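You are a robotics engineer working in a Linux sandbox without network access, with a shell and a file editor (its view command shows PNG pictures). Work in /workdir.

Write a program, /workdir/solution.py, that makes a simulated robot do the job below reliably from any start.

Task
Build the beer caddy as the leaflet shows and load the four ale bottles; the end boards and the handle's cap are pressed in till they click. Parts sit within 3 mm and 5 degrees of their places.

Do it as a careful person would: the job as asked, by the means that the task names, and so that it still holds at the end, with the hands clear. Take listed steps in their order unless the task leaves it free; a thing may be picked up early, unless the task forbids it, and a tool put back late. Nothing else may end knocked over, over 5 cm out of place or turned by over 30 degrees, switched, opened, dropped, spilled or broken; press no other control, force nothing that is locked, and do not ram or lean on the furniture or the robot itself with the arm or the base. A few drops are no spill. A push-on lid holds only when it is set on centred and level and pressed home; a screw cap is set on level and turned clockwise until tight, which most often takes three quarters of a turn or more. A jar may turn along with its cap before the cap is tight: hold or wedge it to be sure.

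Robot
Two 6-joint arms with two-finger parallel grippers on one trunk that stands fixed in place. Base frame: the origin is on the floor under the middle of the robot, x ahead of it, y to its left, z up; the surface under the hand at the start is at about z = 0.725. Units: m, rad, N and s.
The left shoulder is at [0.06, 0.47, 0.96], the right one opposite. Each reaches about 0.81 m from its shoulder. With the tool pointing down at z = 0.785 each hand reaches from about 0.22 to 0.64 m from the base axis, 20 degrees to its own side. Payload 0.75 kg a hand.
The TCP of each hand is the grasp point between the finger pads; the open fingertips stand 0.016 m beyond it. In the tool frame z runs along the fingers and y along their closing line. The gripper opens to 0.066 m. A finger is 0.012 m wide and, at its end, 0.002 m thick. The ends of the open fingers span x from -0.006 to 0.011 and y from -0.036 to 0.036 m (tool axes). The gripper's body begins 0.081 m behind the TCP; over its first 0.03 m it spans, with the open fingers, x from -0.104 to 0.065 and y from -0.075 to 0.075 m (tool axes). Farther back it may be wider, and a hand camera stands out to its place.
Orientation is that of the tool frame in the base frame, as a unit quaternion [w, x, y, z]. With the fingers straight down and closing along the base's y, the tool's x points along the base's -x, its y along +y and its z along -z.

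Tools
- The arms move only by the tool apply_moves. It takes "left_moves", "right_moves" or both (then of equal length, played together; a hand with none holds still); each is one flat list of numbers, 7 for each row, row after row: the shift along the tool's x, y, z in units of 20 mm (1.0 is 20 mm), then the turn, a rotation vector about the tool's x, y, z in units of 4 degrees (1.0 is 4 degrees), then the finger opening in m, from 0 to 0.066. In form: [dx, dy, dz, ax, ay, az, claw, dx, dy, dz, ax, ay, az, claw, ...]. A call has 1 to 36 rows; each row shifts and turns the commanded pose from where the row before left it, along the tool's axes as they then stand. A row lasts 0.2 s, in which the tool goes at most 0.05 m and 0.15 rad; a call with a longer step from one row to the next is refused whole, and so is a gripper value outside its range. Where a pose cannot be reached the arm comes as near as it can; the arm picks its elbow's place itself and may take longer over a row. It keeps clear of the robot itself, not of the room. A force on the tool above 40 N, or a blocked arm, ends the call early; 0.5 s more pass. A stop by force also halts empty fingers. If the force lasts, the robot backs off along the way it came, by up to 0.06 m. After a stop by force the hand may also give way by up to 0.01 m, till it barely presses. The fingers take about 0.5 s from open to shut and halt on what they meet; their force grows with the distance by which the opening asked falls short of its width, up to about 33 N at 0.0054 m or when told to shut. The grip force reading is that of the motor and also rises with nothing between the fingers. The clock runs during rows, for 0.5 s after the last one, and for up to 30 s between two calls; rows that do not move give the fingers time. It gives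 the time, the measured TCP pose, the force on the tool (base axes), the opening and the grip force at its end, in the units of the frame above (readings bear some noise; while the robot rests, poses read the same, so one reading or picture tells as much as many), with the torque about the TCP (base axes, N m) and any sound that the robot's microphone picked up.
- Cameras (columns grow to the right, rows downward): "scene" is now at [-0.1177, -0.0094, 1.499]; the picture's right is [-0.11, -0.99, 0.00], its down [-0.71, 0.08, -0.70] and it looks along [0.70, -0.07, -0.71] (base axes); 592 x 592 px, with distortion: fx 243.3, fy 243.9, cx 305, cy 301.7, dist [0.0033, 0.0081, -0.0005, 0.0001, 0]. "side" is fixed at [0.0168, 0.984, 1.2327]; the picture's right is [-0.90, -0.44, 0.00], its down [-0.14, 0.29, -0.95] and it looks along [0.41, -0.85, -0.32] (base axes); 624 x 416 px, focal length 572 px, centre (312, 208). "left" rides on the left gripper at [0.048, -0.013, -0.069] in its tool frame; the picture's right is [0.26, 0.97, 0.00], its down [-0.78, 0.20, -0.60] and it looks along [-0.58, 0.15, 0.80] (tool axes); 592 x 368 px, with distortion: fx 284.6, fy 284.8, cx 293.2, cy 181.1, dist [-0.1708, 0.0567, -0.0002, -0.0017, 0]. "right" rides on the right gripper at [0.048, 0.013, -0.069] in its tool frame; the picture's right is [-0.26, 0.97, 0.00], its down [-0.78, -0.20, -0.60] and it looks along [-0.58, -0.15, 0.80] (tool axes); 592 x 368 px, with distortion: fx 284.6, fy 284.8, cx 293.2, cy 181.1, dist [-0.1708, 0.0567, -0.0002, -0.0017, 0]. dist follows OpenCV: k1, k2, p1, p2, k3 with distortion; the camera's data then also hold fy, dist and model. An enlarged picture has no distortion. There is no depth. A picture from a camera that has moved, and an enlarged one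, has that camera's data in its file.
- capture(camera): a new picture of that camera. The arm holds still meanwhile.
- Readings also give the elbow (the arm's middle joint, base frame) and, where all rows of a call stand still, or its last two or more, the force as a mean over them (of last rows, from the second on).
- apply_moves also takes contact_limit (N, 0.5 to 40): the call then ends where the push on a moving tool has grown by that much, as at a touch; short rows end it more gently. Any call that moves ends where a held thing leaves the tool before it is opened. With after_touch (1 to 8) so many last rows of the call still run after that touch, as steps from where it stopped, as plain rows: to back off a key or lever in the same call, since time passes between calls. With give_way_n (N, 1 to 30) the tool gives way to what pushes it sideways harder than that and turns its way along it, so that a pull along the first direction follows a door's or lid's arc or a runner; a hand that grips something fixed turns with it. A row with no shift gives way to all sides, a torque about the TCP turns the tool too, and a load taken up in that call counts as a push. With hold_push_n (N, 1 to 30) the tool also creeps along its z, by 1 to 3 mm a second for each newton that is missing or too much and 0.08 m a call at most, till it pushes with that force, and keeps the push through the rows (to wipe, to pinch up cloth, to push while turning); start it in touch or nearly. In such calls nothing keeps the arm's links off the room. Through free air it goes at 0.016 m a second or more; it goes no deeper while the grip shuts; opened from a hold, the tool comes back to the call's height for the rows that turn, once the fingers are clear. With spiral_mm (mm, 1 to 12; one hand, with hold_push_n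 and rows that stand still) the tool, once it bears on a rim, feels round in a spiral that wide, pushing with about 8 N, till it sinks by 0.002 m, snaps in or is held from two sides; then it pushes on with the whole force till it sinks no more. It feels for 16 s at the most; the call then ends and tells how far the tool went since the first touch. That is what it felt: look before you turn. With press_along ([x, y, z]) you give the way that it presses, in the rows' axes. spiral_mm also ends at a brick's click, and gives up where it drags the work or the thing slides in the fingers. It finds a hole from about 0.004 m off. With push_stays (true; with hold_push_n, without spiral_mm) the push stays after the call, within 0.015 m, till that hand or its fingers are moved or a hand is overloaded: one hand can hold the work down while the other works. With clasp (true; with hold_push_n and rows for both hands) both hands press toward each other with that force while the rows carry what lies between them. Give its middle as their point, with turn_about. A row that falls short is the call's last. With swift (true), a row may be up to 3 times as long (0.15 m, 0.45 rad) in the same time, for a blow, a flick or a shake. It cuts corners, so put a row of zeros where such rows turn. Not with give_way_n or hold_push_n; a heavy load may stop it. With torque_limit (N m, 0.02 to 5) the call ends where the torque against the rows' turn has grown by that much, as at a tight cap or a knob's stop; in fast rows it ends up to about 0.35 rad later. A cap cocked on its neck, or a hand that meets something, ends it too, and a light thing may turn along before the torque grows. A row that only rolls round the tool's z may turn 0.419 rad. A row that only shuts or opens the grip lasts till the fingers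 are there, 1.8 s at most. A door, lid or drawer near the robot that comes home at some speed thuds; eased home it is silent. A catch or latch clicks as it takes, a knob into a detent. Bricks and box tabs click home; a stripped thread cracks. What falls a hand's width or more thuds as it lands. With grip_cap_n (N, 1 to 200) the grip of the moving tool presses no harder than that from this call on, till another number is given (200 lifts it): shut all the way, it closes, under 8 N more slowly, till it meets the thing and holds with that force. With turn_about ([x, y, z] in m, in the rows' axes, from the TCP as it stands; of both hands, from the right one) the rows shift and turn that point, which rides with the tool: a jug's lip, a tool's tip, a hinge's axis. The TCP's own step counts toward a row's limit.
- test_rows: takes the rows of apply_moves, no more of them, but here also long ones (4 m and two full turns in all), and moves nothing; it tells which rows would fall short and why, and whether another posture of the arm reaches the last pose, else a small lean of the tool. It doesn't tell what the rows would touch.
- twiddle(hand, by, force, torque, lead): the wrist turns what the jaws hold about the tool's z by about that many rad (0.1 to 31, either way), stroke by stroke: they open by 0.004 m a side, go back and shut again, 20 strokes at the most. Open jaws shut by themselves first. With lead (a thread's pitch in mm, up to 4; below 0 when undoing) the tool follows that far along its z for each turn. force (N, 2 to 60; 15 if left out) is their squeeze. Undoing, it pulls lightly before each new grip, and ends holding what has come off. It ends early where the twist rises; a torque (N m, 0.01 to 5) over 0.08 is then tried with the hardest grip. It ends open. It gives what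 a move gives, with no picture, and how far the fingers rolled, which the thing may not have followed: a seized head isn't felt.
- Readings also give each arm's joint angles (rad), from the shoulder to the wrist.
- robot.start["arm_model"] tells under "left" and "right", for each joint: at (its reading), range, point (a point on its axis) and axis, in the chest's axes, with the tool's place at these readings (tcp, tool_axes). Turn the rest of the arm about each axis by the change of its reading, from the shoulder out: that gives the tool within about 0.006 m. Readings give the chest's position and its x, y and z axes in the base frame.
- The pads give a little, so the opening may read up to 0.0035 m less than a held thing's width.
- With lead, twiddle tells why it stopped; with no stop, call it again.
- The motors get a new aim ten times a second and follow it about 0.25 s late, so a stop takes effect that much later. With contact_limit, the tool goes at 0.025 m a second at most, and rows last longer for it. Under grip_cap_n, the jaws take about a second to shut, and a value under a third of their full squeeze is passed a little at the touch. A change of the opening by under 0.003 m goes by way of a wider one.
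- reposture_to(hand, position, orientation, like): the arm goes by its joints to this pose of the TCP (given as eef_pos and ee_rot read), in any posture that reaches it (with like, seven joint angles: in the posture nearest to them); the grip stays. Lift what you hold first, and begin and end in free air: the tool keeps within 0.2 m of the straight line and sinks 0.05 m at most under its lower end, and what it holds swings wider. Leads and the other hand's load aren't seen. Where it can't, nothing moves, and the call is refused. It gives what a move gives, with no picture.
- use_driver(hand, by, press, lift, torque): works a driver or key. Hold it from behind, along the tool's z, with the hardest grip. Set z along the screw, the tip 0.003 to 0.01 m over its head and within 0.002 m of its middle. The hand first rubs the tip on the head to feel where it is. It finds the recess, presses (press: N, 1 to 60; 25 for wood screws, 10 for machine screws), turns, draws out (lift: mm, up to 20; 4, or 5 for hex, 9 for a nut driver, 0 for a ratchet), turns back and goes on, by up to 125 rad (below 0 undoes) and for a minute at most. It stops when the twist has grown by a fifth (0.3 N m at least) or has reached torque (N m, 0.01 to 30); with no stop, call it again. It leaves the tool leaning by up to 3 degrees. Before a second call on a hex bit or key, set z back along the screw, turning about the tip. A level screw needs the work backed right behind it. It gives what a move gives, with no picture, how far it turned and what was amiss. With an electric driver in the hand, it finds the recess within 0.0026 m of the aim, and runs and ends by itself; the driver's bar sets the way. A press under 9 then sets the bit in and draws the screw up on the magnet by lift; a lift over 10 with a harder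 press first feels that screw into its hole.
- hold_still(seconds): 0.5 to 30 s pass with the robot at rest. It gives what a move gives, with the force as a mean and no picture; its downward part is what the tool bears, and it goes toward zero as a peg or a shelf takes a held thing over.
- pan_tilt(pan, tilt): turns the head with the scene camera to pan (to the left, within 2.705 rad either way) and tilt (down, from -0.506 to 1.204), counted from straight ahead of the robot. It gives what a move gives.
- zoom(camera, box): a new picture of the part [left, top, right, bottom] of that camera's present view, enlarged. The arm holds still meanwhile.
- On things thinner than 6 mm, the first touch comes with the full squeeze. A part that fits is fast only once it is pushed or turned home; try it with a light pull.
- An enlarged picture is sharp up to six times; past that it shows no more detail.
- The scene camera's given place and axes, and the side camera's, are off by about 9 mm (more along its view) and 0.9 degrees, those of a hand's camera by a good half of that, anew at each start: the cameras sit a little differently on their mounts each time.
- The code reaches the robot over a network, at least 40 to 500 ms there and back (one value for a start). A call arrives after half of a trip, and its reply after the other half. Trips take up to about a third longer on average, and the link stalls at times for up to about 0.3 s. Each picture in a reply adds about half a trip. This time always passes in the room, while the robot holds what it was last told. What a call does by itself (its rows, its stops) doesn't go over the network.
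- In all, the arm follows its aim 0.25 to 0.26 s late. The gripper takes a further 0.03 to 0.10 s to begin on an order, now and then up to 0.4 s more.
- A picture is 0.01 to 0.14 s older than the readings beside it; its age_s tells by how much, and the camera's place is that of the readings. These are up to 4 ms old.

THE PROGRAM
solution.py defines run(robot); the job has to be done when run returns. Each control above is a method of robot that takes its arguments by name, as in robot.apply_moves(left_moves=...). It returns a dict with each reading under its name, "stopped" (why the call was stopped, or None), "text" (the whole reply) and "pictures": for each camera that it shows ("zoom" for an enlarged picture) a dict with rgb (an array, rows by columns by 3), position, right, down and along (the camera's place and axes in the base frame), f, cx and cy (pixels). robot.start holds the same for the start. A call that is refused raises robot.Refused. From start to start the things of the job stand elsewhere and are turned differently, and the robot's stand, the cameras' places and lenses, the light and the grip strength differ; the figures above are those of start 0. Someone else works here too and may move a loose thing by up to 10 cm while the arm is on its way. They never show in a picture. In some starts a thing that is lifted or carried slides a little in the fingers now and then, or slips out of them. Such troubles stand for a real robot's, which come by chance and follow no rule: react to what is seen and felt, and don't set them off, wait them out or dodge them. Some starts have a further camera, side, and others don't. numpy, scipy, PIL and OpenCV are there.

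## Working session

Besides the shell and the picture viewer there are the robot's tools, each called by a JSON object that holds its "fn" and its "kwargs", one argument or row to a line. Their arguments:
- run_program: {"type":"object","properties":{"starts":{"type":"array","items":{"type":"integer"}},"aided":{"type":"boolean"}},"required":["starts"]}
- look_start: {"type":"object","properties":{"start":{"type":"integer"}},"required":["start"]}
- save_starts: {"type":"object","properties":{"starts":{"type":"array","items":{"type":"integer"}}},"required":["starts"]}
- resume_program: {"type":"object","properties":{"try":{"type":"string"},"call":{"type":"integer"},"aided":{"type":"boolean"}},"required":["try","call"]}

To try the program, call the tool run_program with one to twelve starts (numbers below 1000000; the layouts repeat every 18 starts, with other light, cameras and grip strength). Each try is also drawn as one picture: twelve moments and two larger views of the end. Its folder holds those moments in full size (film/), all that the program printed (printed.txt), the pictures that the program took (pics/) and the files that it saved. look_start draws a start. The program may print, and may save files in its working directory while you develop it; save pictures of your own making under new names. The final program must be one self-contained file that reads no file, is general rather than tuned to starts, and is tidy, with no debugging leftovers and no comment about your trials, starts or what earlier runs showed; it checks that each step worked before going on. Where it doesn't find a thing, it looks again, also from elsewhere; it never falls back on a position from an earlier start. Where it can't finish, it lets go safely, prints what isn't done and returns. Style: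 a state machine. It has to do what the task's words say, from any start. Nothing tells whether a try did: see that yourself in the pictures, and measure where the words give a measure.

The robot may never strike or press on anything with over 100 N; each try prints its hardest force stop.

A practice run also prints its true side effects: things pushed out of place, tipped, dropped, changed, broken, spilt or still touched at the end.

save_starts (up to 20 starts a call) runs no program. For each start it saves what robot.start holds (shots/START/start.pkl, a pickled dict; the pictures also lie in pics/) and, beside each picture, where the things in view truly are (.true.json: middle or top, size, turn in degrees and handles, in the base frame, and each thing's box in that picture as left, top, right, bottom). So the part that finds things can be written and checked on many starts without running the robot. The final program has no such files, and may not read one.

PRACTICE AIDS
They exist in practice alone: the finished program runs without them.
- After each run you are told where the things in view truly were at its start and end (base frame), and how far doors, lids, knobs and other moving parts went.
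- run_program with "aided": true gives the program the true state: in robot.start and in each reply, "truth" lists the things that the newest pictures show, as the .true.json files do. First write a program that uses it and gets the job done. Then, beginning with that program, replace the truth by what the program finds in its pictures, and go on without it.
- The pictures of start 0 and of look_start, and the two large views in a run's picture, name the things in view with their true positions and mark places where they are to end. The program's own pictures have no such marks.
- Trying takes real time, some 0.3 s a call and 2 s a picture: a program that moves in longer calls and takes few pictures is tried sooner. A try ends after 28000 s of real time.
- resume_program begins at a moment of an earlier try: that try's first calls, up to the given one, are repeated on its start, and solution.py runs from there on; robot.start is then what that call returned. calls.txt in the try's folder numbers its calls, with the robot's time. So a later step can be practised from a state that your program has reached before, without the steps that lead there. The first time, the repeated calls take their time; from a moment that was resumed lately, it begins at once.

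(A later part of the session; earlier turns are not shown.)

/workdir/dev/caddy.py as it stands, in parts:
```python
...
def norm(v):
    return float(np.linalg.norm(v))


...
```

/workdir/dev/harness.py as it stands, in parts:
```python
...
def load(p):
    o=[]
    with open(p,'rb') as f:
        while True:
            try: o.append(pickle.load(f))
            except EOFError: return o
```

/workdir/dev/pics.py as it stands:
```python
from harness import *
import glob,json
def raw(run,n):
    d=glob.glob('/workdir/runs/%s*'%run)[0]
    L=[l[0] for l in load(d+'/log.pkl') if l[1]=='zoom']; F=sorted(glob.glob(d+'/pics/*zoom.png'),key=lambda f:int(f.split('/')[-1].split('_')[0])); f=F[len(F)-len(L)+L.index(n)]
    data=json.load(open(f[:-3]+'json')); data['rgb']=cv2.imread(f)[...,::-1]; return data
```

```bash
cd /workdir; cat dev/harness.py | head -80; cat dev/off.py; grep -n "spot" runs/040_start56/log.txt | head -20; ls runs/040_start56 | head -30; ls runs/040_start56/pics | head
```

```text
import os; os.environ['OMP_NUM_THREADS']=os.environ['OPENBLAS_NUM_THREADS']='1'
import sys,pickle,time,re; sys.path.insert(0,'/workdir/dev')
import caddy
from caddy import *
cv2.setNumThreads(1)
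try:
    import threadpoolctl; threadpoolctl.threadpool_limits(1)
except Exception: pass
np.set_printoptions(suppress=True,linewidth=200,precision=2)
KNOWN=('stopped','text','time_s','pictures','truth','chest position','chest axes','head pan, tilt','taken','stops so far')
class Rec:
    """logs every call"""
    cur=None
    def __init__(s,robot,n0=0): s.r=robot; s.start=robot.start; s.Refused=robot.Refused; s.n=n0; s.t=0; s.truth=robot.start.get('truth'); s.f=open('log.pkl','wb'); Rec.cur=s; s.out=sys.stdout; sys.stdout=open('log.txt','w',1)
    def __getattr__(s,n):
        if n.startswith('__'): raise AttributeError(n)
        def f(**k):
            r=getattr(s.r,n)(**k); s.n+=1; s.t=r.get('time_s',s.t)
            if r.get('truth'): s.truth=r['truth']
            pickle.dump((s.n,n,k,{a:b for a,b in r.items() if a!='pictures'}),s.f); s.f.flush()
            ex={a:b for a,b in r.items() if a not in KNOWN and 'of its own' not in a and not re.match('(left|right)(_(eef|ee_|ft_|wrist_t|gripper_w|grasp_f|joint a|elbow|mean f)| joints allow)',a)}
            if ex or r.get('stopped'): print('   !! call',s.n,'t',s.t,r.get('stopped'),ex)
            return r
        return f
    def __reduce__(s): return (_cur,())
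def _cur(): return Rec.cur
_run=Fit.run; VERBOSE=[True]
def run_fit(self):
    before=self.poses(); d0=[p.doubt(self.picture.camera) for p in self.parts]
    share=_run(self); pic=self.picture; n=Rec.cur.n if Rec.cur else getattr(pic,'tag',0)
    if not hasattr(pic,'im'): pic.im=cv2.resize(pic.rgb[...,::-1],None,fx=2,fy=2,interpolation=cv2.INTER_CUBIC)
    if share is not None:
        for p,m in zip(self.outline.pixels,self.met): cv2.circle(pic.im,tuple(np.clip(np.rint(((p+.5)*2-.5)*16),-1e5,1e5).astype(int)),14,(0,255,0) if m>.5 else (0,0,255),-1,cv2.LINE_AA,4)
    os.makedirs('ov',exist_ok=True); cv2.imwrite('ov/%03d.jpg'%n,pic.im)
    if VERBOSE[0]: print('   fit',n,'+'.join(p.name for p in self.parts),'n',len(self.outline),'share',share and round(share,2),'z',round(norm(self.moved),1),'moved',twist_of(inv(before[0])@self.poses()[0])*1e3,'doubt',d0[0]*1e3)
    return share
Fit.run=run_fit
def save(obj,name=None):
    pickle.dump(obj,open('state_%s.pkl'%(name or Rec.cur.n),'wb')); print('saved state at call',Rec.cur.n,'t',Rec.cur.t,'cpu',round(time.process_time()))
def truth_objs(things):
    import vis0; return vis0.truth_objs(things)
def load(p):
    o=[]
    with open(p,'rb') as f:
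        while True:
            try: o.append(pickle.load(f))
            except EOFError: return o
"""dry run of the planning on a perfect fake robot"""
from harness import *
import lay
def populate(S,things,o,spread=spread_of(1,.1)):
    S.parts=[]; S.lost=[]
    for k,T in truth_objs(things):
        if k=='handle': T=T@shift(-.004*Z)
        p=S.add(k,None,T,spread)
        if k=='rack':
            if T[0,0]<0: p.T=T@turn(np.pi*Z)
    S.room=shift((.31+o[0],S.named('rack')[0].T[1,3],BENCH_Z))
class Fake:
    Refused=KeyError
    def __init__(s,n): s.start=pickle.load(open(f'/workdir/shots/{n}/start.pkl','rb')); s.t=0
def play(S,rows):
    S.robot.t+=max(map(len,rows.values()))*.2+1
    for a in rows:
        a.read(a.root@a.linkage.tool(a.aim)); a.width=a.claw or (J.transfer.grips.width); a.fingers.shape=finger_shape(round(a.width,3))
def why(P,arm,berth,grips):
    hand=hand_balls(P.grips.opening)
    tools=[berth.world(berth.seats,o)[:,None]@grips for o in berth.entry]; tools+=[tools[-1]@shift(-b*Z) for b in (.02,.04)]
    q=arm.posture(np.reshape(tools,(len(tools),-1,4,4))); sl=arm.linkage.slack(q); ok=(sl.min(0)>.03)&(np.ptp(q,axis=0).max(1)<1.5)
    s='%s n=%d slack ok per step %s all %d best %.2f'%(arm.side,len(ok),(sl>.03).sum(1),ok.sum(),sl.min(0).max())
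    if ok.any():
        g=np.array([arm.clearance(x[ok],P.obstacles,hand) for x in q]); s+=' gaps max %s joint %.1f n %d'%((g.max(1)*1e3).round(1),g.min(0).max()*1e3,(g.min(0)>0).sum())
    return s
def explain(P):
    print('   no plan for',P.part.name,P.part.middle(),'->',P.berth.world(P.berth.seats[0])[:3,3],'held' if P.holder else '')
    for a in P.scene.arms:
        if not P.holder: print('    take',why(P,a,Berth(None,P.part.world()@SYMMETRIES[P.part.name],[P.lift]),P.grips.poses))
        print('    put ',why(P,a,P.berth,P.grips.poses))
_find=Route.find
def find(R):
    t=time.process_time(); r=_find(R); t=time.process_time()-t
    if r is None or t>1.5 or len(r)>130: print('    route',r and len(r),'%.1fs'%t,R.arm.side,*R.ends,*[R.arm.pose_at(q)[:3,3] for q in R.ends],R.tight.min(1)*1e3+3)
    return r
Route.find=find
if __name__=='__main__':
  Search.run=lambda *a:0; Transfer.has_clicked=lambda T:T.CLICKS
  Scene.play=play; Scene.look=lambda S,c,*p:np.ones(len(p),bool); Scene.snap=lambda *a:None; Belief.fit=lambda *a:1
  def fit(T):
      if T.host: T.post_lookout()
      if T.part.name=='cap' and T.host: T.prop=Prop(T.scene,T.scene.named('handle')[0])
      for e in T.berth.entry[1:]: T.arm.glide(T.arm.bringing(T.berth.world(T.seat,e)))
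  for c in [Transfer]+Transfer.__subclasses__(): c.fit=fit
  _best=Planner.best
  def best(P):
      p=_best(P); P.scene.last=p
      if not p and os.environ.get('V'): explain(P)
      return p
  Planner.best=best
  for s in map(int,sys.argv[1:]):
    J=Job(Fake(s)); S=J.scene; populate(S,lay.things(s),lay.stand(s)); J.base,=S.named('base'); J.state=State.CALIBRATE; J.rack,=S.named('rack'); J.brink.T=S.room.copy(); print('== layout',s,lay.stand(s)); t0=time.process_time(); t1=t0
    for a in S.arms: a.retire()
    while J.state is not State.DONE:
        st=J.state; J.step(); T=J.transfer
        if J.state is State.GRASP:
            f=lambda h:'%s%s z%s'%(h.arm.side[0],(h.grip[:3,3]*1e3).round().astype(int),h.grip[:3,2].round(1))
            line='  %s %s cost %.1f'%(T.title or 'aside '+T.part.name+str(T.seat[:2,3]),' > '.join(map(f,T.holds)),S.last.cost)
        if st is State.CHECK: print(line,'cpu %.0f'%(time.process_time()-t1)); t1=time.process_time()
    print('  sim',round(S.robot.t),'cpu',round(time.process_time()-t0),len(J.finished))
3:   spot 4 scene base [527. -81.] [526,-90,71]0.94 [520,-90,71]0.59 [550,-72,70]0.41
16:   spot 25 right brink False
18:   spot 29 left brink [425. 402.] [424,378,61]0.84 [424,438,61]0.83 [424,462,60]0.77
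20:   spot 31 scene rack [463. 191.] [466,180,66]0.93 [466,204,46]0.94
23:   spot 35 scene bottle [ 556. -323.] [346,-84,88]0.54 [562,-324,84]0.66 [484,-204,76]0.58
25:   spot 36 scene bottle [ 557. -323.] [346,-84,88]0.53 [562,-324,84]0.69 [484,-204,76]0.67
27:   spot 37 scene bottle [ 558. -323.] [346,-84,88]0.53 [562,-324,84]0.67 [484,-204,76]0.68
29:   spot 38 scene bottle [ 558. -323.] [346,-84,88]0.52 [562,-324,84]0.69 [484,-204,76]0.66
35:   spot 49 scene cap [ 381. -226.] [382,-228,81]0.79 [550,-168,54]0.56
calls.txt
film
film.png
log.pkl
log.txt
ov
pics
printed.txt
solution.py
state_0.pkl
state_101.pkl
state_102.pkl
state_106.pkl
state_116.pkl
state_117.pkl
state_123.pkl
state_125.pkl
state_131.pkl
state_133.pkl
state_143.pkl
state_144.pkl
state_150.pkl
state_152.pkl
state_154.pkl
state_157.pkl
state_165.pkl
state_181.pkl
state_182.pkl
state_203.pkl
state_205.pkl
000_left.json
000_left.png
000_right.json
000_right.png
000_scene.json
000_scene.png
000_side.json
000_side.png
001_zoom.json
001_zoom.png
```

```bash
cd /workdir; for s in 50 44 65 51; do echo == $s; grep -n "spot" runs/040_start$s/log.txt | grep -v "brink False" | cut -c1-150 | head -14; done; grep "spot" runs/040_start52/log.txt | head -5; cat dev/srch.py; cat dev/lay.py
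```

```text
== 50
3:   spot 4 scene base [ 555. -106.] [556,-114,72]0.47 [520,-96,71]0.30 [592,-96,71]0.28
17:   spot 27 right brink [ 357. -126.] [358,18,72]0.97 [358,-102,72]0.97 [358,-42,72]0.99
19:   spot 29 scene rack [512. 127.] [508,132,64]0.93 [508,108,61]0.92 [466,0,53]0.56
24:   spot 36 right base [ 554. -103.] [568,-108,72]0.44 [562,-162,69]0.35 [580,-120,68]0.86
30:   spot 41 scene bottle [ 499. -261.] [496,-246,93]0.77 [598,-270,92]0.67 [430,-372,87]0.54
32:   spot 42 scene bottle [ 499. -261.] [496,-246,93]0.77 [598,-270,92]0.68 [430,-372,87]0.52
34:   spot 43 scene bottle [ 498. -260.] [496,-246,93]0.77 [598,-270,92]0.68 [430,-372,87]0.51
36:   spot 44 scene bottle [ 498. -260.] [496,-246,93]0.77 [598,-270,92]0.68 [430,-372,87]0.53
41:   spot 53 scene cap False
43:   spot 55 side cap [415. -56.] [418,-66,79]0.80
76:   spot 92 right base [480. -93.] [532,-108,61]0.43 [526,-78,59]0.42 [508,-114,58]0.32
== 44
2:   spot 3 scene base False [430,-156,45]0.35 [334,-300,44]0.24 [388,-198,42]0.27
4:   spot 5 side base [ 463. -103.] [466,-108,74]0.52 [460,-108,70]0.95 [466,-72,70]0.39
19:   spot 30 left brink [367. 450.] [364,450,66]0.86 [358,474,65]0.82 [364,420,64]0.77
21:   spot 32 scene rack [428. 147.] [430,156,31]0.81 [550,-474,27]0.16 [508,-474,27]0.29
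24:   spot 36 scene bottle [ 328. -266.] [316,-264,77]0.76 [292,-150,75]0.63 [538,-300,68]0.49
26:   spot 37 scene bottle [ 326. -266.] [316,-264,77]0.76 [292,-150,75]0.61 [538,-300,68]0.47
28:   spot 38 scene bottle [ 325. -266.] [316,-264,77]0.76 [292,-150,75]0.61 [538,-300,68]0.47
30:   spot 39 scene bottle [ 324. -266.] [316,-264,77]0.76 [292,-150,75]0.60 [538,-300,68]0.46
36:   spot 50 scene cap [ 433. -257.] [436,-258,60]0.82
== 65
3:   spot 4 scene base [521.  55.] [520,54,79]0.52 [514,42,76]0.31 [520,48,74]0.81
29:   spot 53 left base [515.  62.] [508,54,79]0.65 [514,66,78]0.96 [508,126,73]0.41
48:   spot 85 left base [514.  60.] [508,54,79]0.60 [514,48,76]0.97 [490,54,73]0.93
65:   spot 115 left base [515.  61.] [520,66,70]0.96 [508,54,68]0.47 [532,54,68]0.46
77:   spot 136 left brink [426. 444.] [424,444,69]0.85 [424,468,68]0.82 [424,408,66]0.76
79:   spot 138 scene rack [471. 292.] [466,288,62]0.93 [430,216,52]0.46 [430,252,51]0.48
82:   spot 142 scene bottle [400. -98.] [568,-84,91]0.66 [400,-96,88]0.70 [556,-198,85]0.61
84:   spot 143 scene bottle [ 418. -240.] [568,-84,91]0.67 [400,-96,88]0.68 [556,-198,85]0.61
86:   spot 144 scene bottle [ 419. -240.] [568,-84,91]0.67 [400,-96,88]0.69 [556,-198,85]0.61
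88:   spot 145 scene bottle [ 419. -239.] [568,-84,91]0.67 [400,-96,88]0.74 [556,-198,85]0.60
93:   spot 156 scene cap False [514,-48,49]0.00
95:   spot 158 side cap [ 469. -110.] [478,-144,77]0.81 [472,-120,72]0.93 [610,-78,60]0.66
== 51
3:   spot 4 scene base [546.  75.] [538,66,48]0.88 [544,72,47]0.90 [598,66,46]0.00
29:   spot 52 left base [540.  70.] [538,60,70]0.51 [538,72,69]0.85 [490,66,69]0.28
47:   spot 83 left base [540.  70.] [544,72,75]0.96 [538,60,74]0.40 [490,60,69]0.88
56:   spot 95 right brink [ 375. -330.] [370,-378,63]0.00 [370,-354,63]0.00 [370,-330,63]0.96
58:   spot 97 scene rack [495. 302.] [502,240,38]0.69 [502,282,33]0.87 [502,204,30]0.59
61:   spot 102 scene bottle [374.  63.] [616,-246,82]0.70 [370,54,74]0.84 [460,-204,72]0.52
63:   spot 103 scene bottle [374.  63.] [616,-246,82]0.72 [370,54,74]0.84 [460,-204,72]0.51
65:   spot 104 scene bottle [374.  63.] [616,-246,82]0.72 [370,54,74]0.84 [460,-204,72]0.51
67:   spot 105 scene bottle [374.  63.] [616,-246,82]0.72 [370,54,74]0.84 [460,-204,72]0.51
72:   spot 114 scene cap False [400,-24,62]0.41
74:   spot 116 side cap [406. -26.] [406,-30,48]0.76
   spot 4 scene base [524. 125.] [526,126,71]0.82 [514,162,69]0.50 [526,132,69]0.51
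   spot 26 right brink False
   spot 28 right brink False
   spot 30 right brink False
   spot 33 left brink False [400,384,60]0.67
from live import *
Scene.look=lambda S,c,*p:np.ones(len(p),bool)
_g=Search.guesses; G=[]
def guesses(Q,c,m):
    for T,s in _g(Q,c,m): G.append((T,s)); yield T,s
Search.guesses=guesses; _s=Search.spot
def spot(Q,c,p):
    G.clear(); SH.clear(); r=_s(Q,c,p)
    tr=[T for k,T in TR if k==p.name]
    def err(T): return abs(T[0,3]-.31-O[0]) if p.name=='brink' else min(norm((T-t)[:2,3]) for t in tr)
    for (T,s),sh in zip(G,SH): ST.setdefault((p.name,err(T)<.04),[]).append((s,float(sh.split('/')[0])))
    if r and err(p.T)>.045: print('   FALSE',p.name,p.T[:2,3],[(round(s,2),sh) for (T,s),sh in zip(G,SH)])
    if not r and os.environ.get('V'): print('   miss',p.name,[(round(err(T)*1e3),round(s,2),sh) for (T,s),sh in zip(G,SH)][:3])
    return r
Search.spot=spot; ST={}
for fn in sorted(glob.glob('../runs/038*/survey.pkl')):
    J0,d,t,t0=pickle.load(open(fn,'rb')); s=int(fn[-13:-11])%18; TR=truth_objs(lay.things(s)); O=lay.stand(s)
    r=Fake(s); r.start['pictures']['scene']=d; J=Job(r); S=J.scene; S.room[0,3]=.31+O[0]
    for a,b in zip(S.arms,J0.scene.arms): a.read(b.reading)
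    S.snap=lambda c,*a:Picture(d,c); t=time.process_time()
    cam=[c for c in S.fixed if c.name=='scene'][0]
    Q=Search(S,list(S.lost)); Q.scan(cam,Q.focus()); print(s,'missing',[p.name for p in Q.missing()],'%.1fs'%(time.process_time()-t),'edge err',round((J.brink.T[0,3]-J.base.T[0,3]+[T for k,T in TR if k=='base'][0][0,3]-.31-O[0])*1e3))
for k,v in sorted(ST.items()): v=np.array(v); print(k,len(v),'score',np.percentile(v[:,0],(10,50,90)),'share',np.percentile(v[:,1],(10,50,90,100)),'sum',np.percentile(v.sum(1),(10,50,90,100)))
import pickle,numpy as np,json,glob
def things(s):
    th={}
    for f in glob.glob(f'/workdir/shots/{s}/pics/*.true.json'):
        for x in json.load(open(f))['things']: th[(x['name'],tuple(x['centre']))]=x
    return list(th.values())
ref={'mill hopper':(.44,-.425),'mill spindle':(.565,-.43),'butter board':(.39,.445),'whole butter stick':(.39,.4),'steel mixing bowl':(.8,-.22),'microwave dish':(.49,.445),'mill drawer':(.428,-.52)}
def stand(s):
    for t in things(s):
        if t['name'] in ref: return np.array(t['centre'][:2])-ref[t['name']]
if __name__=='__main__':
    seen={}
    for s in range(18):
        o=stand(s); line=''
        for t in sorted(things(s),key=lambda t:t['name']):
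            c=np.array(t['centre'][:2])-(o if o is not None else 0)
            if t['name'] in('caddy base','parts rack','leaflet'): line+=' %s(%.0f,%.0f,%.0f)'%(t['name'][-4:],*(c*1e3),t['yaw'])
            if t['name'] in('ale bottle','handle end cap'): line+=' %s(%.0f,%.0f)'%(t['name'][0],*(c*1e3))
            seen[t['name']]=(np.round(c,3),t['size'],t['foot_top_z'],t['tilt'])
            if s in(9,17) and t['name']=='caddy base': print(t)
        print(s,None if o is None else np.round(o,2),line)
    for k,v in seen.items(): print(k,*v)
```

```bash
cd /workdir; cat tools/pm.py; cd dev; python3 lay.py | head -18 | cut -c1-170; cd ..; python3 - <<'E'
import cv2,numpy as np
ims=[]
for s,n in ((52,26),(52,28),(56,25),(56,28),(63,27),(40,27),(44,27),(50,26),(51,94)):
    import glob
    f=None
    for k in (n,n+1,n-1):
        g=glob.glob(f'runs/040_start{s}/pics/{k:03d}_zoom.png')
        if g: f=g[0]; break
    im=cv2.imread(f); ims.append(cv2.resize(im,(440,280)))
cv2.imwrite('/tmp/m.png',np.vstack([np.hstack(ims[i:i+3]) for i in (0,3,6)]))
E
```

```text
"""montage of raw pictures (or overlays with ov) of a run: run cols scale calls..."""
import sys,os; sys.path.insert(0,'/workdir/dev')
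from pics import *
run,cols,w=sys.argv[1],int(sys.argv[2]),int(sys.argv[3]); ims=[]
for c in sys.argv[4:]:
    f=glob.glob('/workdir/runs/%s*/ov/%03d.jpg'%(run,abs(int(c))))
    im=cv2.imread(f[0]) if f and int(c)>0 else np.ascontiguousarray(raw(run,abs(int(c)))['rgb'][...,::-1])
    h=int(w*.7); s=min(w/im.shape[1],h/im.shape[0]); im=cv2.resize(im,None,fx=s,fy=s,interpolation=cv2.INTER_AREA)[:h,:w]
    o=np.zeros((h,w,3),np.uint8); o[:im.shape[0],:im.shape[1]]=im; cv2.putText(o,c,(3,14),0,.5,(0,255,255)); ims.append(o)
ims+=[ims[0]*0]*(-len(ims)%cols); cv2.imwrite('/tmp/m.png',np.vstack([np.hstack(ims[i:i+cols]) for i in range(0,len(ims),cols)]))
0 [0. 0.]  a(435,-204) a(455,-314) a(539,-200) a(582,-294) base(505,-47,-89) h(367,-261) rack(495,195,-89)
1 [-0.05 -0.05]  a(403,-203) a(408,-298) a(579,-229) a(531,-321) base(524,-34,-90) h(366,-29) flet(727,-15,-92) rack(473,207,-88)
2 [0. 0.]  a(475,-204) a(454,-312) a(354,-67) a(555,-315) base(514,-49,-91) h(379,-216) rack(464,200,-89)
3 [-0.05  0.05]  a(481,-239) a(428,-338) a(565,-344) a(365,-204) base(498,-35,-84) h(344,-355) flet(731,-62,-91)
4 [-0.1   0.15]  a(464,-226) a(549,-321) a(559,-213) a(353,-378) base(513,-46,-92) h(368,-201) rack(485,194,-88)
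5 [-0.05  0.05]  a(363,-148) a(351,-333) a(575,-199) a(487,-252) base(526,-34,-89) h(391,-223) flet(719,-37,-90) rack(463,188,-90)
6 [-0.05  0.  ]  a(346,-5) a(363,-107) a(517,-211) a(469,-332) base(521,-29,-94) h(414,-226) rack(480,202,-90)
7 [0. 0.]  a(391,-219) a(479,-319) a(549,-206) a(599,-333) base(513,-34,-91) h(472,-182) rack(498,198,-89)
8 [-0.05 -0.05]  a(584,-251) a(491,-317) a(385,-216) a(361,-99) base(519,-56,-91) h(495,-208) flet(725,-31,-90) rack(489,193,-93)
{'name': 'caddy base', 'centre': [0.432, 0.051, 0.736], 'size': [0.2, 0.19, 0.022], 'yaw': 0.0, 'tilt': 0, 'foot_top_z': [0.725, 0.747], 'box': [-19, -17, 178, 127]}
9 [-0.05  0.1 ]  a(444,-227) a(433,-316) a(572,-199) a(589,-315) base(482,-49,0) h(364,-274) flet(709,-30,-90) rack(487,200,-90)
10 [-0.05  0.05]  a(369,-133) a(478,-324) a(444,-217) a(544,-190) base(521,-28,-88) h(371,-294) flet(732,-21,-90) rack(475,193,-88)
11 [0.  0.1]  a(401,-196) a(565,-291) a(570,-188) a(420,-339) base(515,-35,-90) h(469,-208) rack(470,197,-87)
12 [-0.05  0.  ]  a(539,-211) a(418,-239) a(359,-114) a(632,-345) base(527,-53,-94) h(403,-327) rack(472,193,-86)
13 [ 0.   -0.05]  a(460,-223) a(438,-312) a(564,-208) a(610,-346) base(483,-39,-91) h(341,17)
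14 [ 0.05 -0.05]  a(460,-196) a(395,-297) a(557,-214) a(587,-337) base(513,-37,-92) h(374,8) rack(468,192,-95)
15 [0.  0.1]  a(453,-303) a(363,-44) a(511,-206) a(602,-345) base(529,-38,-92) h(396,-133) rack(484,195,-89)
16 [0.   0.15]  a(390,-329) a(506,-216) a(371,17) a(403,-238) base(515,-35,-90) h(363,-135) flet(728,-6,-93) rack(486,207,-92)
```

View /tmp/m.png

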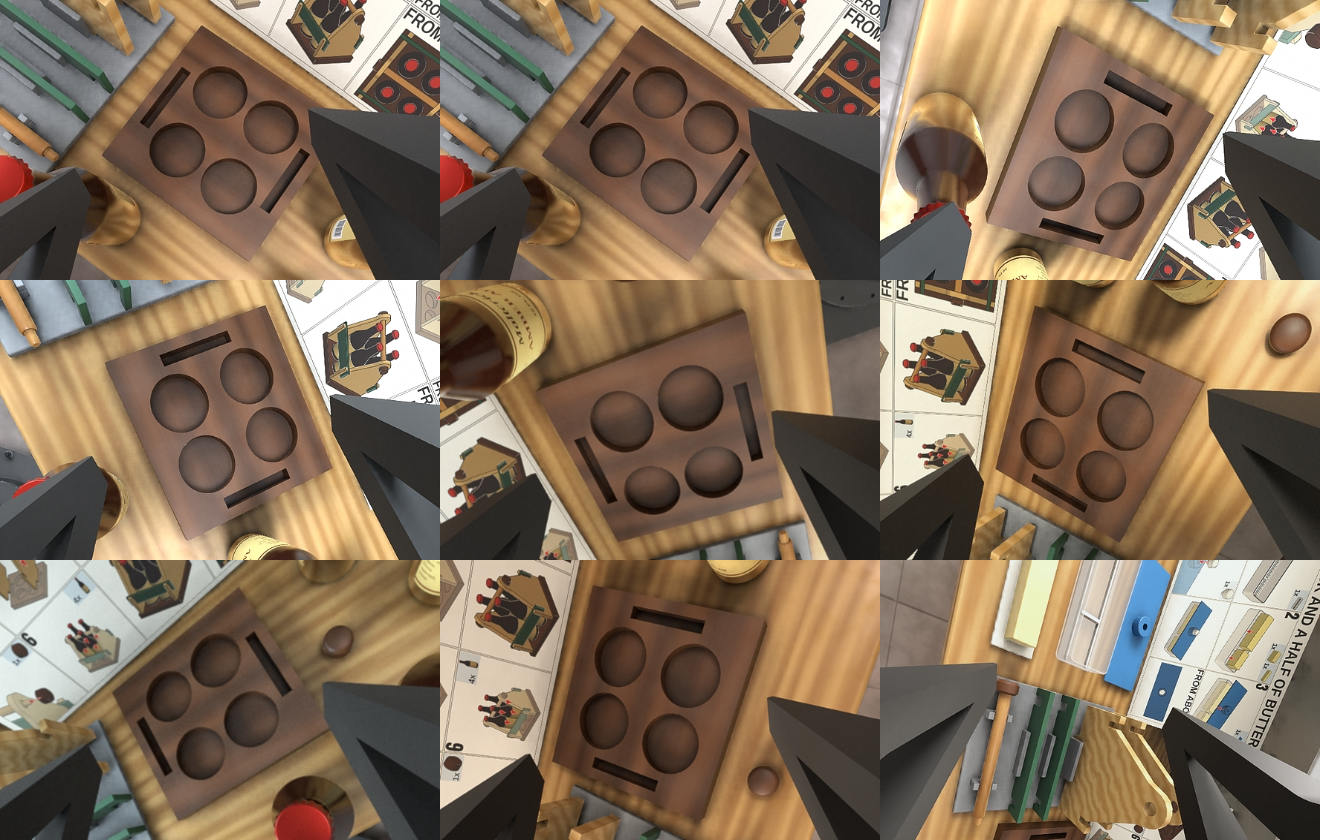

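```bash
cd /workdir; cat dev/pics.py; cat src/e_belief.py
```

```text
from harness import *
import glob,json
def raw(run,n):
    d=glob.glob('/workdir/runs/%s*'%run)[0]
    L=[l[0] for l in load(d+'/log.pkl') if l[1]=='zoom']; F=sorted(glob.glob(d+'/pics/*zoom.png'),key=lambda f:int(f.split('/')[-1].split('_')[0])); f=F[len(F)-len(L)+L.index(n)]
    data=json.load(open(f[:-3]+'json')); data['rgb']=cv2.imread(f)[...,::-1]; return data
# ---------------------------------------------------------------- what is believed to be where

class Belief:
    """The joint covariance of the errors of all frames."""

    def __init__(self):
        self.frames, self.cov = [], np.zeros((0, 0))
        self.random = np.random.default_rng(0)

    def correct(self, error):
        for member in self.frames:
            member.correct(error[member.states])

    def save(self):
        return self.cov.copy(), [member.save() for member in self.frames]

    def restore(self, saved):
        self.cov = saved[0].copy()
        for member, own in zip(self.frames, saved[1]):
            member.restore(own)

    def fit(self, picture, parts, hulls, least):
        """Fits the parts' edges to the picture; keeps the result if that share of them is met."""
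        before, fit = self.save(), Fit(self, picture, parts, hulls)
        share = fit.run()
        if share is not None and share >= least:
            self.cov = self.cov - fit.gain
        else:
            self.restore(before)
        return share


class Frame:
    """A pose on a parent frame (None: the room), with six error states in the belief."""

    measurable = np.ones(6)

    def __init__(self, belief, parent, T, spread):
        self.belief, self.states = belief, slice(len(belief.cov), len(belief.cov) + 6)
        belief.frames.append(self)
        belief.cov = np.pad(belief.cov, (0, 6))
        self.gain = np.eye(6)
        self.reset(parent, T, spread)

    def reset(self, parent, T, spread):
        self.parent, self.T = parent, T
        self.fade(0, spread)

    def fade(self, kept, spread):
        cov = self.belief.cov
        cov[self.states] *= kept
        cov[:, self.states] *= kept
        self.loosen(spread * np.sqrt(1 - kept ** 2))

    def loosen(self, spread, about=np.eye(4)):
        """Allows for a motion of the given spread, in the axes of a frame placed on this one."""
        motion = self.measurable[:, None] * adjoint(about) * spread
        self.belief.cov[self.states, self.states] += motion @ motion.T

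    def world(self):
        return self.T if self.parent is None else self.parent.world() @ self.T

    def seen_from(self, other):
        return self.world() if other is None else inv(other.world()) @ self.world()

    def jacobian(self, other=None):
        """How this frame moves, in its own axes and against the other one, with the error states."""
        if self.parent is None:
            J = np.zeros((6, len(self.belief.cov)))
        else:
            J = adjoint(inv(self.T)) @ self.parent.jacobian()
        J[:, self.states] += self.gain
        return J if other is None else J - adjoint(other.seen_from(self)) @ other.jacobian()

    def doubt(self, other=None, about=np.eye(4)):
        J = adjoint(inv(about)) @ self.jacobian(other)
        return np.sqrt(np.abs(np.diag(J @ self.belief.cov @ J.T)))

    def attach(self, parent):
        change = np.eye(len(self.belief.cov))
        change[self.states] = self.jacobian(parent)
        self.belief.cov = change @ self.belief.cov @ change.T
        self.parent, self.T = parent, self.seen_from(parent)

    def pin(self, other, T, spread, about=np.eye(4)):
        """Takes it as measured, within spread, that this frame stands at T on the other one."""
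        lever, cov = adjoint(inv(about)), self.belief.cov
        J = lever @ self.jacobian(other)
        gain = np.linalg.solve(J @ cov @ J.T + np.diag(spread ** 2), J @ cov).T
        self.belief.correct(gain @ twist_of(inv(self.seen_from(other) @ about) @ T @ about))
        cov = cov - gain @ J @ cov
        self.belief.cov = (cov + cov.T) / 2

    def correct(self, error):
        self.T = self.T @ nudge(error)

    def save(self):
        return self.T

    def restore(self, saved):
        self.T = saved


class Joints(Frame):
    """The end of a linkage; its error states are the offsets of the joints' readings."""

    def __init__(self, belief, parent, linkage, spread):
        super().__init__(belief, parent, np.eye(4), spread)
        self.linkage, self.read, self.offsets = linkage, np.zeros(6), np.zeros(6)

    def correct(self, error):
        self.restore(self.offsets + error)

    def save(self):
        return self.offsets

    def restore(self, saved):
        self.offsets = saved
        self.T, self.gain = self.linkage.tool(self.read + saved), self.linkage.jacobian(self.read + saved)


class Part(Frame):
    def __init__(self, belief, name, shape, parent=None, T=np.eye(4), spread=np.zeros(6)):
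        super().__init__(belief, parent, T, spread)
        self.name, self.shape = name, shape
        if len(SYMMETRIES.get(name, ())) > 2:
            self.measurable = np.array([1, 1, 1, 1, 1, 0])

    def relabel(self, T):
        """Of the frames that describe the part equally well, takes the one nearest to T."""
        now = self.world()
        spin = min(SYMMETRIES[self.name], key=lambda spin: angle_between(now @ spin, T))
        change = np.eye(len(self.belief.cov))
        change[self.states, self.states] = adjoint(inv(spin))
        self.T, self.belief.cov = self.T @ spin, change @ self.belief.cov @ change.T

    def hulls(self):
        return placed(self.shape.hulls, self.world())

    def corners(self):
        return apply(self.world(), self.shape.corners)

    def middle(self):
        return apply(self.world(), self.shape.middle())


class Camera(Frame):
    def __init__(self, belief, name, picture, parent, T, spread):
        super().__init__(belief, parent, T, spread)
        self.name, self.lens, self.bulge = name, Lens(picture, 2), picture.get("dist", [0, 0])[:2]

    def box(self, points, border):
        """The part of the view that shows the points with a border round them."""
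        lens, seen = self.lens, apply(inv(self.world()), points)
        depth = np.maximum(seen[:, 2:], 0.05)
        flat = np.clip(seen[:, :2] / depth, -1.2, 1.2)
        square = (flat ** 2).sum(1, keepdims=True)
        pixels = lens.f * flat * (1 + square * (self.bulge[0] + square * self.bulge[1])) + lens.centre
        pixels = np.clip(pixels, 0, lens.size)
        scale = lens.f / np.median(depth)
        half = np.maximum(np.ptp(pixels, axis=0) / 2 + border * scale + 10, [0.06 * scale, 0.038 * scale])
        middle = (pixels.min(0) + pixels.max(0)) / 2
        return [int(edge / 2) for edge in np.clip([middle - half, middle + half], 0, lens.size).ravel()]


class Fit:
    """One update of the belief: a random search within its doubt, then robust least squares."""

    FEWEST = 14

    def __init__(self, belief, picture, parts, hulls):
        self.belief, self.picture, self.parts, self.hulls = belief, picture, parts, hulls
        J = self.jacobian()
        values, vectors = np.linalg.eigh(J @ belief.cov @ J.T)
        self.basis = belief.cov @ J.T @ vectors[:, values > 1e-12] / np.sqrt(values[values > 1e-12])
        self.moved = np.zeros(self.basis.shape[1])
        self.outline = self.gain = None

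    def jacobian(self):
        return np.vstack([part.jacobian(self.picture.camera) for part in self.parts])

    def poses(self):
        return [part.seen_from(self.picture.camera) for part in self.parts]

    def trace(self):
        self.outline = Outline(self.picture, [part.shape for part in self.parts], self.poses(), self.hulls())
        return len(self.outline) >= self.FEWEST

    def step(self, by):
        self.moved += by
        self.belief.correct(self.basis @ by)
        self.outline.move(self.poses())

    def search(self, widest):
        """Anneals a swarm of guesses, up to widest pixels off, on the distances to the picture's edges."""
        random, outline = self.belief.random, self.outline
        some = random.permutation(len(outline))[:220]
        flow = outline.flow[some].reshape(2 * len(some), -1) @ self.jacobian() @ self.basis
        _, sizes, ways = np.linalg.svd(flow / np.sqrt(len(some)), full_matrices=False)
        sizes, ways = sizes[sizes > 0.7][:9], ways[sizes > 0.7][:9]
        reach = np.minimum(sizes, widest)
        if norm(reach) < 2:
            return
        flow, pixels = np.float32(ways @ flow.T), np.float32(outline.pixels[some])
        count = int(np.clip(60 * np.prod(np.maximum(reach / 3, 1)), 600, 40000))
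        swarm = random.normal(size=(count, len(ways))) * 1.3 * reach / sizes
        for level in 12 * 0.72 ** np.arange(7):
            if level > 2 * norm(reach):
                continue
            for used, kept in ((45, 1500), (220, int(10 * level))):
                if len(swarm) > kept:
                    shifts = (np.float32(swarm) @ flow[:, :2 * used]).reshape(len(swarm), -1, 2)
                    distance = self.picture.edge_distance(pixels[:used] + shifts, outline.normals[some[:used]])
                    surprise = ((swarm + ways @ self.moved) ** 2).sum(1)
                    swarm = swarm[np.argsort(np.minimum(distance / level, 1).mean(1) + 0.003 * surprise)[:kept]]
            best, young = swarm[0], np.repeat(swarm, 1200 // len(swarm), 0)
            swarm = np.vstack([swarm, young + random.normal(size=young.shape) / np.hypot(1.5, 2.5 * sizes / level)])
        self.step(best @ ways)

    def run(self):
        """The share of the visible edges that the picture bears out; None if too few are in view."""
        for widest in (np.inf, 4):
            if self.trace():
                self.search(widest)
        if not self.trace():
            return None
        outline, prior = self.outline, np.eye(len(self.moved))
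        for spread in (2.5, 1.8, 1.3, 1.0, 1.0):
            offsets, strength = self.picture.match(outline.pixels, outline.normals, spread)
            motion, step = self.jacobian() @ self.basis, 0 * self.moved
            for _ in range(3):
                misses = offsets - outline.slope @ motion @ step
                weights = strength * outline.apart / (1 + (misses / (0.8 * spread)) ** 2) ** 2
                normal, pull = outline.information(weights, offsets)
                after = np.linalg.inv(prior + motion.T @ normal @ motion)
                step = after @ (motion.T @ pull - self.moved)
            self.step(step)
        self.gain = self.basis @ (prior - (after + after.T) / 2) @ self.basis.T
        self.met = np.minimum(3 * strength, 1) * (np.abs(misses) < np.hypot(0.9, 0.4 * MM * outline.scale))
        by_chance = 0.3 * norm(self.moved) / np.sqrt(len(outline))
        return np.average(self.met, weights=outline.length * outline.apart + 1e-6) - by_chance
```

```bash
cd /workdir/dev; cat > jumps.py <<'E'
from harness import *
import glob
for d in sorted(glob.glob('/workdir/runs/%s*'%sys.argv[1])):
    if not os.path.exists(d+'/log.pkl'): continue
    try: L=load(d+'/log.pkl')
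    except Exception as e: continue
    last={}; out=[]; gripped=-1
    for n,name,k,r in L:
        if min(r.get('left_gripper_width',1),r.get('right_gripper_width',1))<.06 and max(r.get('left_grasp_force',0),r.get('right_grasp_force',0))>10: gripped=n
        for t in r.get('truth') or []:
            c=np.array(t['centre']); key=t['name']
            prev=last.setdefault(key,[])
            cap={'ale bottle':4,'end board':2,'side slat':2}.get(key,1)
            if not prev or min(norm(c-p[0]) for p in prev)>.012:
                if len(prev)>=cap and gripped<=min(p[1] for p in prev): out.append((key,[p[1] for p in prev],n,[(p[0][:2]*1e3).round() for p in prev if cap==1],(c[:2]*1e3).round(),t['yaw']))
                if cap==1: prev.clear()
                prev.append([c,n])
            else:
                p=min(prev,key=lambda p:norm(c-p[0])); p[0]=c; p[1]=n
    print(os.path.basename(d),len(L),[o for o in out if o[0]!='leaflet'][:3])
E
python3 jumps.py 0[34] 2>&1 | grep -v "\[\]$" | cut -c1-330; python3 - <<'E'
from harness import *
L=load('/workdir/runs/040_start50/log.pkl')
print(sorted({t['name'] for l in L for t in l[3].get('truth') or []}))
for n,name,k,r in L[76:92]:
    b=[t['centre'] for t in r.get('truth') or [] if t['name']=='caddy base']
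    print(n,name,r.get('time_s'),r.get('right_eef_pos'),r.get('left_eef_pos'),b)
E
```

```text
031_start0 132 [('caddy slat', [1], 1, [array([455., 195.])], array([500., 195.]), -89.0), ('caddy end board', [1], 1, [array([547., 196.])], array([597., 196.]), 1.0), ('caddy slat', [1], 2, [array([500., 195.])], array([455., 195.]), -89.0)]
037_start0 146 [('caddy slat', [327], 327, [array([489., -31.])], array([331., -27.]), -91.0), ('caddy end board', [327], 327, [array([ 409., -111.])], array([412.,  53.]), 89.0), ('caddy slat', [327], 328, [array([331., -27.])], array([489., -31.]), -91.0)]
038_start19 3 [('caddy slat', [1], 1, [array([383., 155.])], array([428., 157.]), -88.0), ('caddy end board', [1], 1, [array([475., 158.])], array([525., 160.]), 2.0), ('caddy slat', [1], 2, [array([428., 157.])], array([383., 155.]), -88.0)]
038_start20 3 [('caddy slat', [1], 1, [array([424., 200.])], array([469., 200.]), -89.0), ('caddy end board', [1], 1, [array([516., 201.])], array([566., 202.]), 1.0), ('caddy slat', [1], 2, [array([469., 200.])], array([424., 200.]), -89.0)]
038_start21 3 [('caddy slat', [1], 1, [array([414., 254.])], array([459., 253.]), -90.0), ('caddy end board', [1], 1, [array([506., 253.])], array([556., 253.]), 0.0), ('caddy slat', [1], 2, [array([459., 253.])], array([414., 254.]), -90.0)]
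038_start22 3 [('caddy slat', [1], 1, [array([345., 343.])], array([390., 344.]), -88.0), ('caddy end board', [1], 1, [array([437., 346.])], array([486., 347.]), 2.0), ('caddy slat', [1], 2, [array([390., 344.])], array([345., 343.]), -88.0)]
038_start26 3 [('caddy slat', [1], 1, [array([399., 146.])], array([444., 143.]), -93.0), ('caddy end board', [1], 1, [array([491., 140.])], array([541., 137.]), -3.0), ('caddy slat', [1], 2, [array([444., 143.])], array([399., 146.]), -93.0)]
038_start27 3 [('caddy slat', [1], 1, [array([397., 300.])], array([442., 300.]), -90.0), ('caddy end board', [1], 1, [array([489., 300.])], array([539., 300.]), 0.0), ('caddy slat', [1], 2, [array([442., 300.])], array([397., 300.]), -90.0)]
038_start29 3 [('caddy slat', [1], 1, [array([430., 295.])], array([475., 298.]), -87.0), ('caddy end board', [1], 1, [array([522., 300.])], array([572., 303.]), 3.0), ('caddy slat', [1], 2, [array([475., 298.])], array([430., 295.]), -87.0)]
038_start32 3 [('caddy slat', [1], 1, [array([479., 146.])], array([523., 142.]), -95.0), ('caddy end board', [1], 1, [array([570., 138.])], array([620., 134.]), -5.0), ('caddy slat', [1], 2, [array([523., 142.])], array([479., 146.]), -95.0)]
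038_start34 3 [('caddy slat', [1], 1, [array([446., 359.])], array([491., 357.]), -92.0), ('caddy end board', [1], 1, [array([538., 356.])], array([588., 355.]), -2.0), ('caddy slat', [1], 2, [array([491., 357.])], array([446., 359.]), -92.0)]
038_start35 3 [('caddy slat', [1], 1, [array([341., 193.])], array([386., 189.]), -94.0), ('caddy end board', [1], 1, [array([433., 186.])], array([483., 182.]), -4.0), ('caddy slat', [1], 2, [array([386., 189.])], array([341., 193.]), -94.0)]
038_start43 3 [('caddy slat', [1], 1, [array([458., 198.])], array([503., 198.]), -89.0), ('caddy end board', [1], 1, [array([550., 199.])], array([600., 200.]), 1.0), ('caddy slat', [1], 2, [array([503., 198.])], array([458., 198.]), -89.0)]
038_start48 3 [('caddy slat', [1], 1, [array([382., 191.])], array([427., 194.]), -86.0), ('caddy end board', [1], 1, [array([474., 197.])], array([524., 200.]), 4.0), ('caddy slat', [1], 2, [array([427., 194.])], array([382., 191.]), -86.0)]
039_start37 587 [('caddy slat', [1], 1, [array([383., 155.])], array([428., 157.]), -88.0), ('caddy end board', [1], 1, [array([475., 158.])], array([525., 160.]), 2.0), ('caddy slat', [1], 2, [array([428., 157.])], array([383., 155.]), -88.0)]
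039_start38 53 [('caddy slat', [1], 1, [array([424., 200.])], array([469., 200.]), -89.0), ('caddy end board', [1], 1, [array([516., 201.])], array([566., 202.]), 1.0), ('caddy slat', [1], 2, [array([469., 200.])], array([424., 200.]), -89.0)]
039_start45 455 [('caddy slat', [1], 1, [array([397., 300.])], array([442., 300.]), -90.0), ('caddy end board', [1], 1, [array([489., 300.])], array([539., 300.]), 0.0), ('caddy slat', [1], 2, [array([442., 300.])], array([397., 300.]), -90.0)]
039_start47 264 [('caddy slat', [1], 1, [array([430., 295.])], array([475., 297.]), -87.0), ('caddy end board', [1], 1, [array([522., 300.])], array([572., 303.]), 3.0), ('caddy slat', [1], 2, [array([475., 297.])], array([430., 295.]), -87.0)]
040_start40 251 [('caddy slat', [1], 1, [array([345., 343.])], array([390., 344.]), -88.0), ('caddy end board', [1], 1, [array([437., 346.])], array([486., 347.]), 2.0), ('caddy slat', [1], 2, [array([390., 344.])], array([345., 343.]), -88.0)]
040_start44 224 [('caddy slat', [1], 1, [array([399., 146.])], array([444., 143.]), -93.0), ('caddy end board', [1], 1, [array([491., 140.])], array([541., 137.]), -3.0), ('caddy slat', [1], 2, [array([444., 143.])], array([399., 146.]), -93.0)]
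040_start50 520 [('caddy slat', [1], 1, [array([479., 146.])], array([523., 142.]), -95.0), ('caddy end board', [1], 1, [array([570., 138.])], array([620., 134.]), -5.0), ('caddy slat', [1], 2, [array([523., 142.])], array([479., 146.]), -95.0)]
040_start51 119 [('caddy slat', [1], 1, [array([444., 294.])], array([489., 295.]), -89.0), ('caddy end board', [1], 1, [array([536., 296.])], array([586., 298.]), 1.0), ('caddy slat', [1], 2, [array([489., 295.])], array([444., 294.]), -89.0)]
040_start52 256 [('caddy slat', [1], 1, [array([446., 359.])], array([491., 357.]), -92.0), ('caddy end board', [1], 1, [array([538., 356.])], array([588., 355.]), -2.0), ('caddy slat', [1], 2, [array([491., 357.])], array([446., 359.]), -92.0)]
040_start56 283 [('caddy slat', [1], 1, [array([424., 200.])], array([469., 200.]), -89.0), ('caddy end board', [1], 1, [array([516., 201.])], array([566., 202.]), 1.0), ('caddy slat', [1], 2, [array([469., 200.])], array([424., 200.]), -89.0)]
040_start63 258 [('caddy slat', [1], 1, [array([397., 300.])], array([442., 300.]), -90.0), ('caddy end board', [1], 1, [array([489., 300.])], array([539., 300.]), 0.0), ('caddy slat', [1], 2, [array([442., 300.])], array([397., 300.]), -90.0)]
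040_start65 261 [('caddy slat', [1], 1, [array([430., 295.])], array([475., 297.]), -87.0), ('caddy end board', [1], 1, [array([522., 300.])], array([572., 303.]), 3.0), ('caddy slat', [1], 2, [array([475., 297.])], array([430., 295.]), -87.0)]
['ale bottle', 'burr ring', 'butter board', 'caddy base', 'caddy end board', 'caddy handle', 'caddy slat', 'half butter stick', 'handle end cap', 'leaflet', 'microwave dish', 'microwave dish lid', 'mill drawer', 'mill hopper', 'mill spindle', 'parts rack', 'salt mill base', 'side plate', 'spindle rest', 'steel mixing bowl', 'vent plug', 'whole butter stick']
77 apply_moves 163.4 [0.397, -0.2649, 0.7473] [0.35, 0.4026, 1.0618] [[0.563, -0.087, 0.736]]
78 apply_moves 166.2 [0.3987, -0.2614, 0.7844] [0.35, 0.4026, 1.0618] [[0.563, -0.087, 0.736]]
79 apply_moves 169.2 [0.3584, -0.2672, 0.8163] [0.35, 0.4026, 1.0618] [[0.563, -0.087, 0.736]]
80 zoom None None None [[0.563, -0.087, 0.736]]
81 apply_moves 173.2 [0.5211, -0.1024, 0.8248] [0.35, 0.4027, 1.062] [[0.563, -0.087, 0.736]]
82 zoom None None None [[0.563, -0.087, 0.736]]
83 apply_moves 178.3 [0.5515, -0.0971, 0.8017] [0.35, 0.4027, 1.062] [[0.489, -0.078, 0.736]]
84 zoom None None None [[0.489, -0.078, 0.736]]
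85 zoom None None None [[0.489, -0.078, 0.736]]
86 zoom None None None [[0.489, -0.078, 0.736]]
87 apply_moves 183.2 [0.5392, -0.0949, 0.8211] [0.35, 0.4028, 1.062] [[0.489, -0.078, 0.736]]
88 zoom None None None [[0.489, -0.078, 0.736]]
89 apply_moves 187.4 [0.4965, -0.0833, 0.8019] [0.35, 0.4028, 1.062] [[0.489, -0.078, 0.736]]
90 zoom None None None [[0.489, -0.078, 0.736]]
91 zoom None None None [[0.489, -0.078, 0.736]]
92 zoom None None None [[0.489, -0.078, 0.736]]
```

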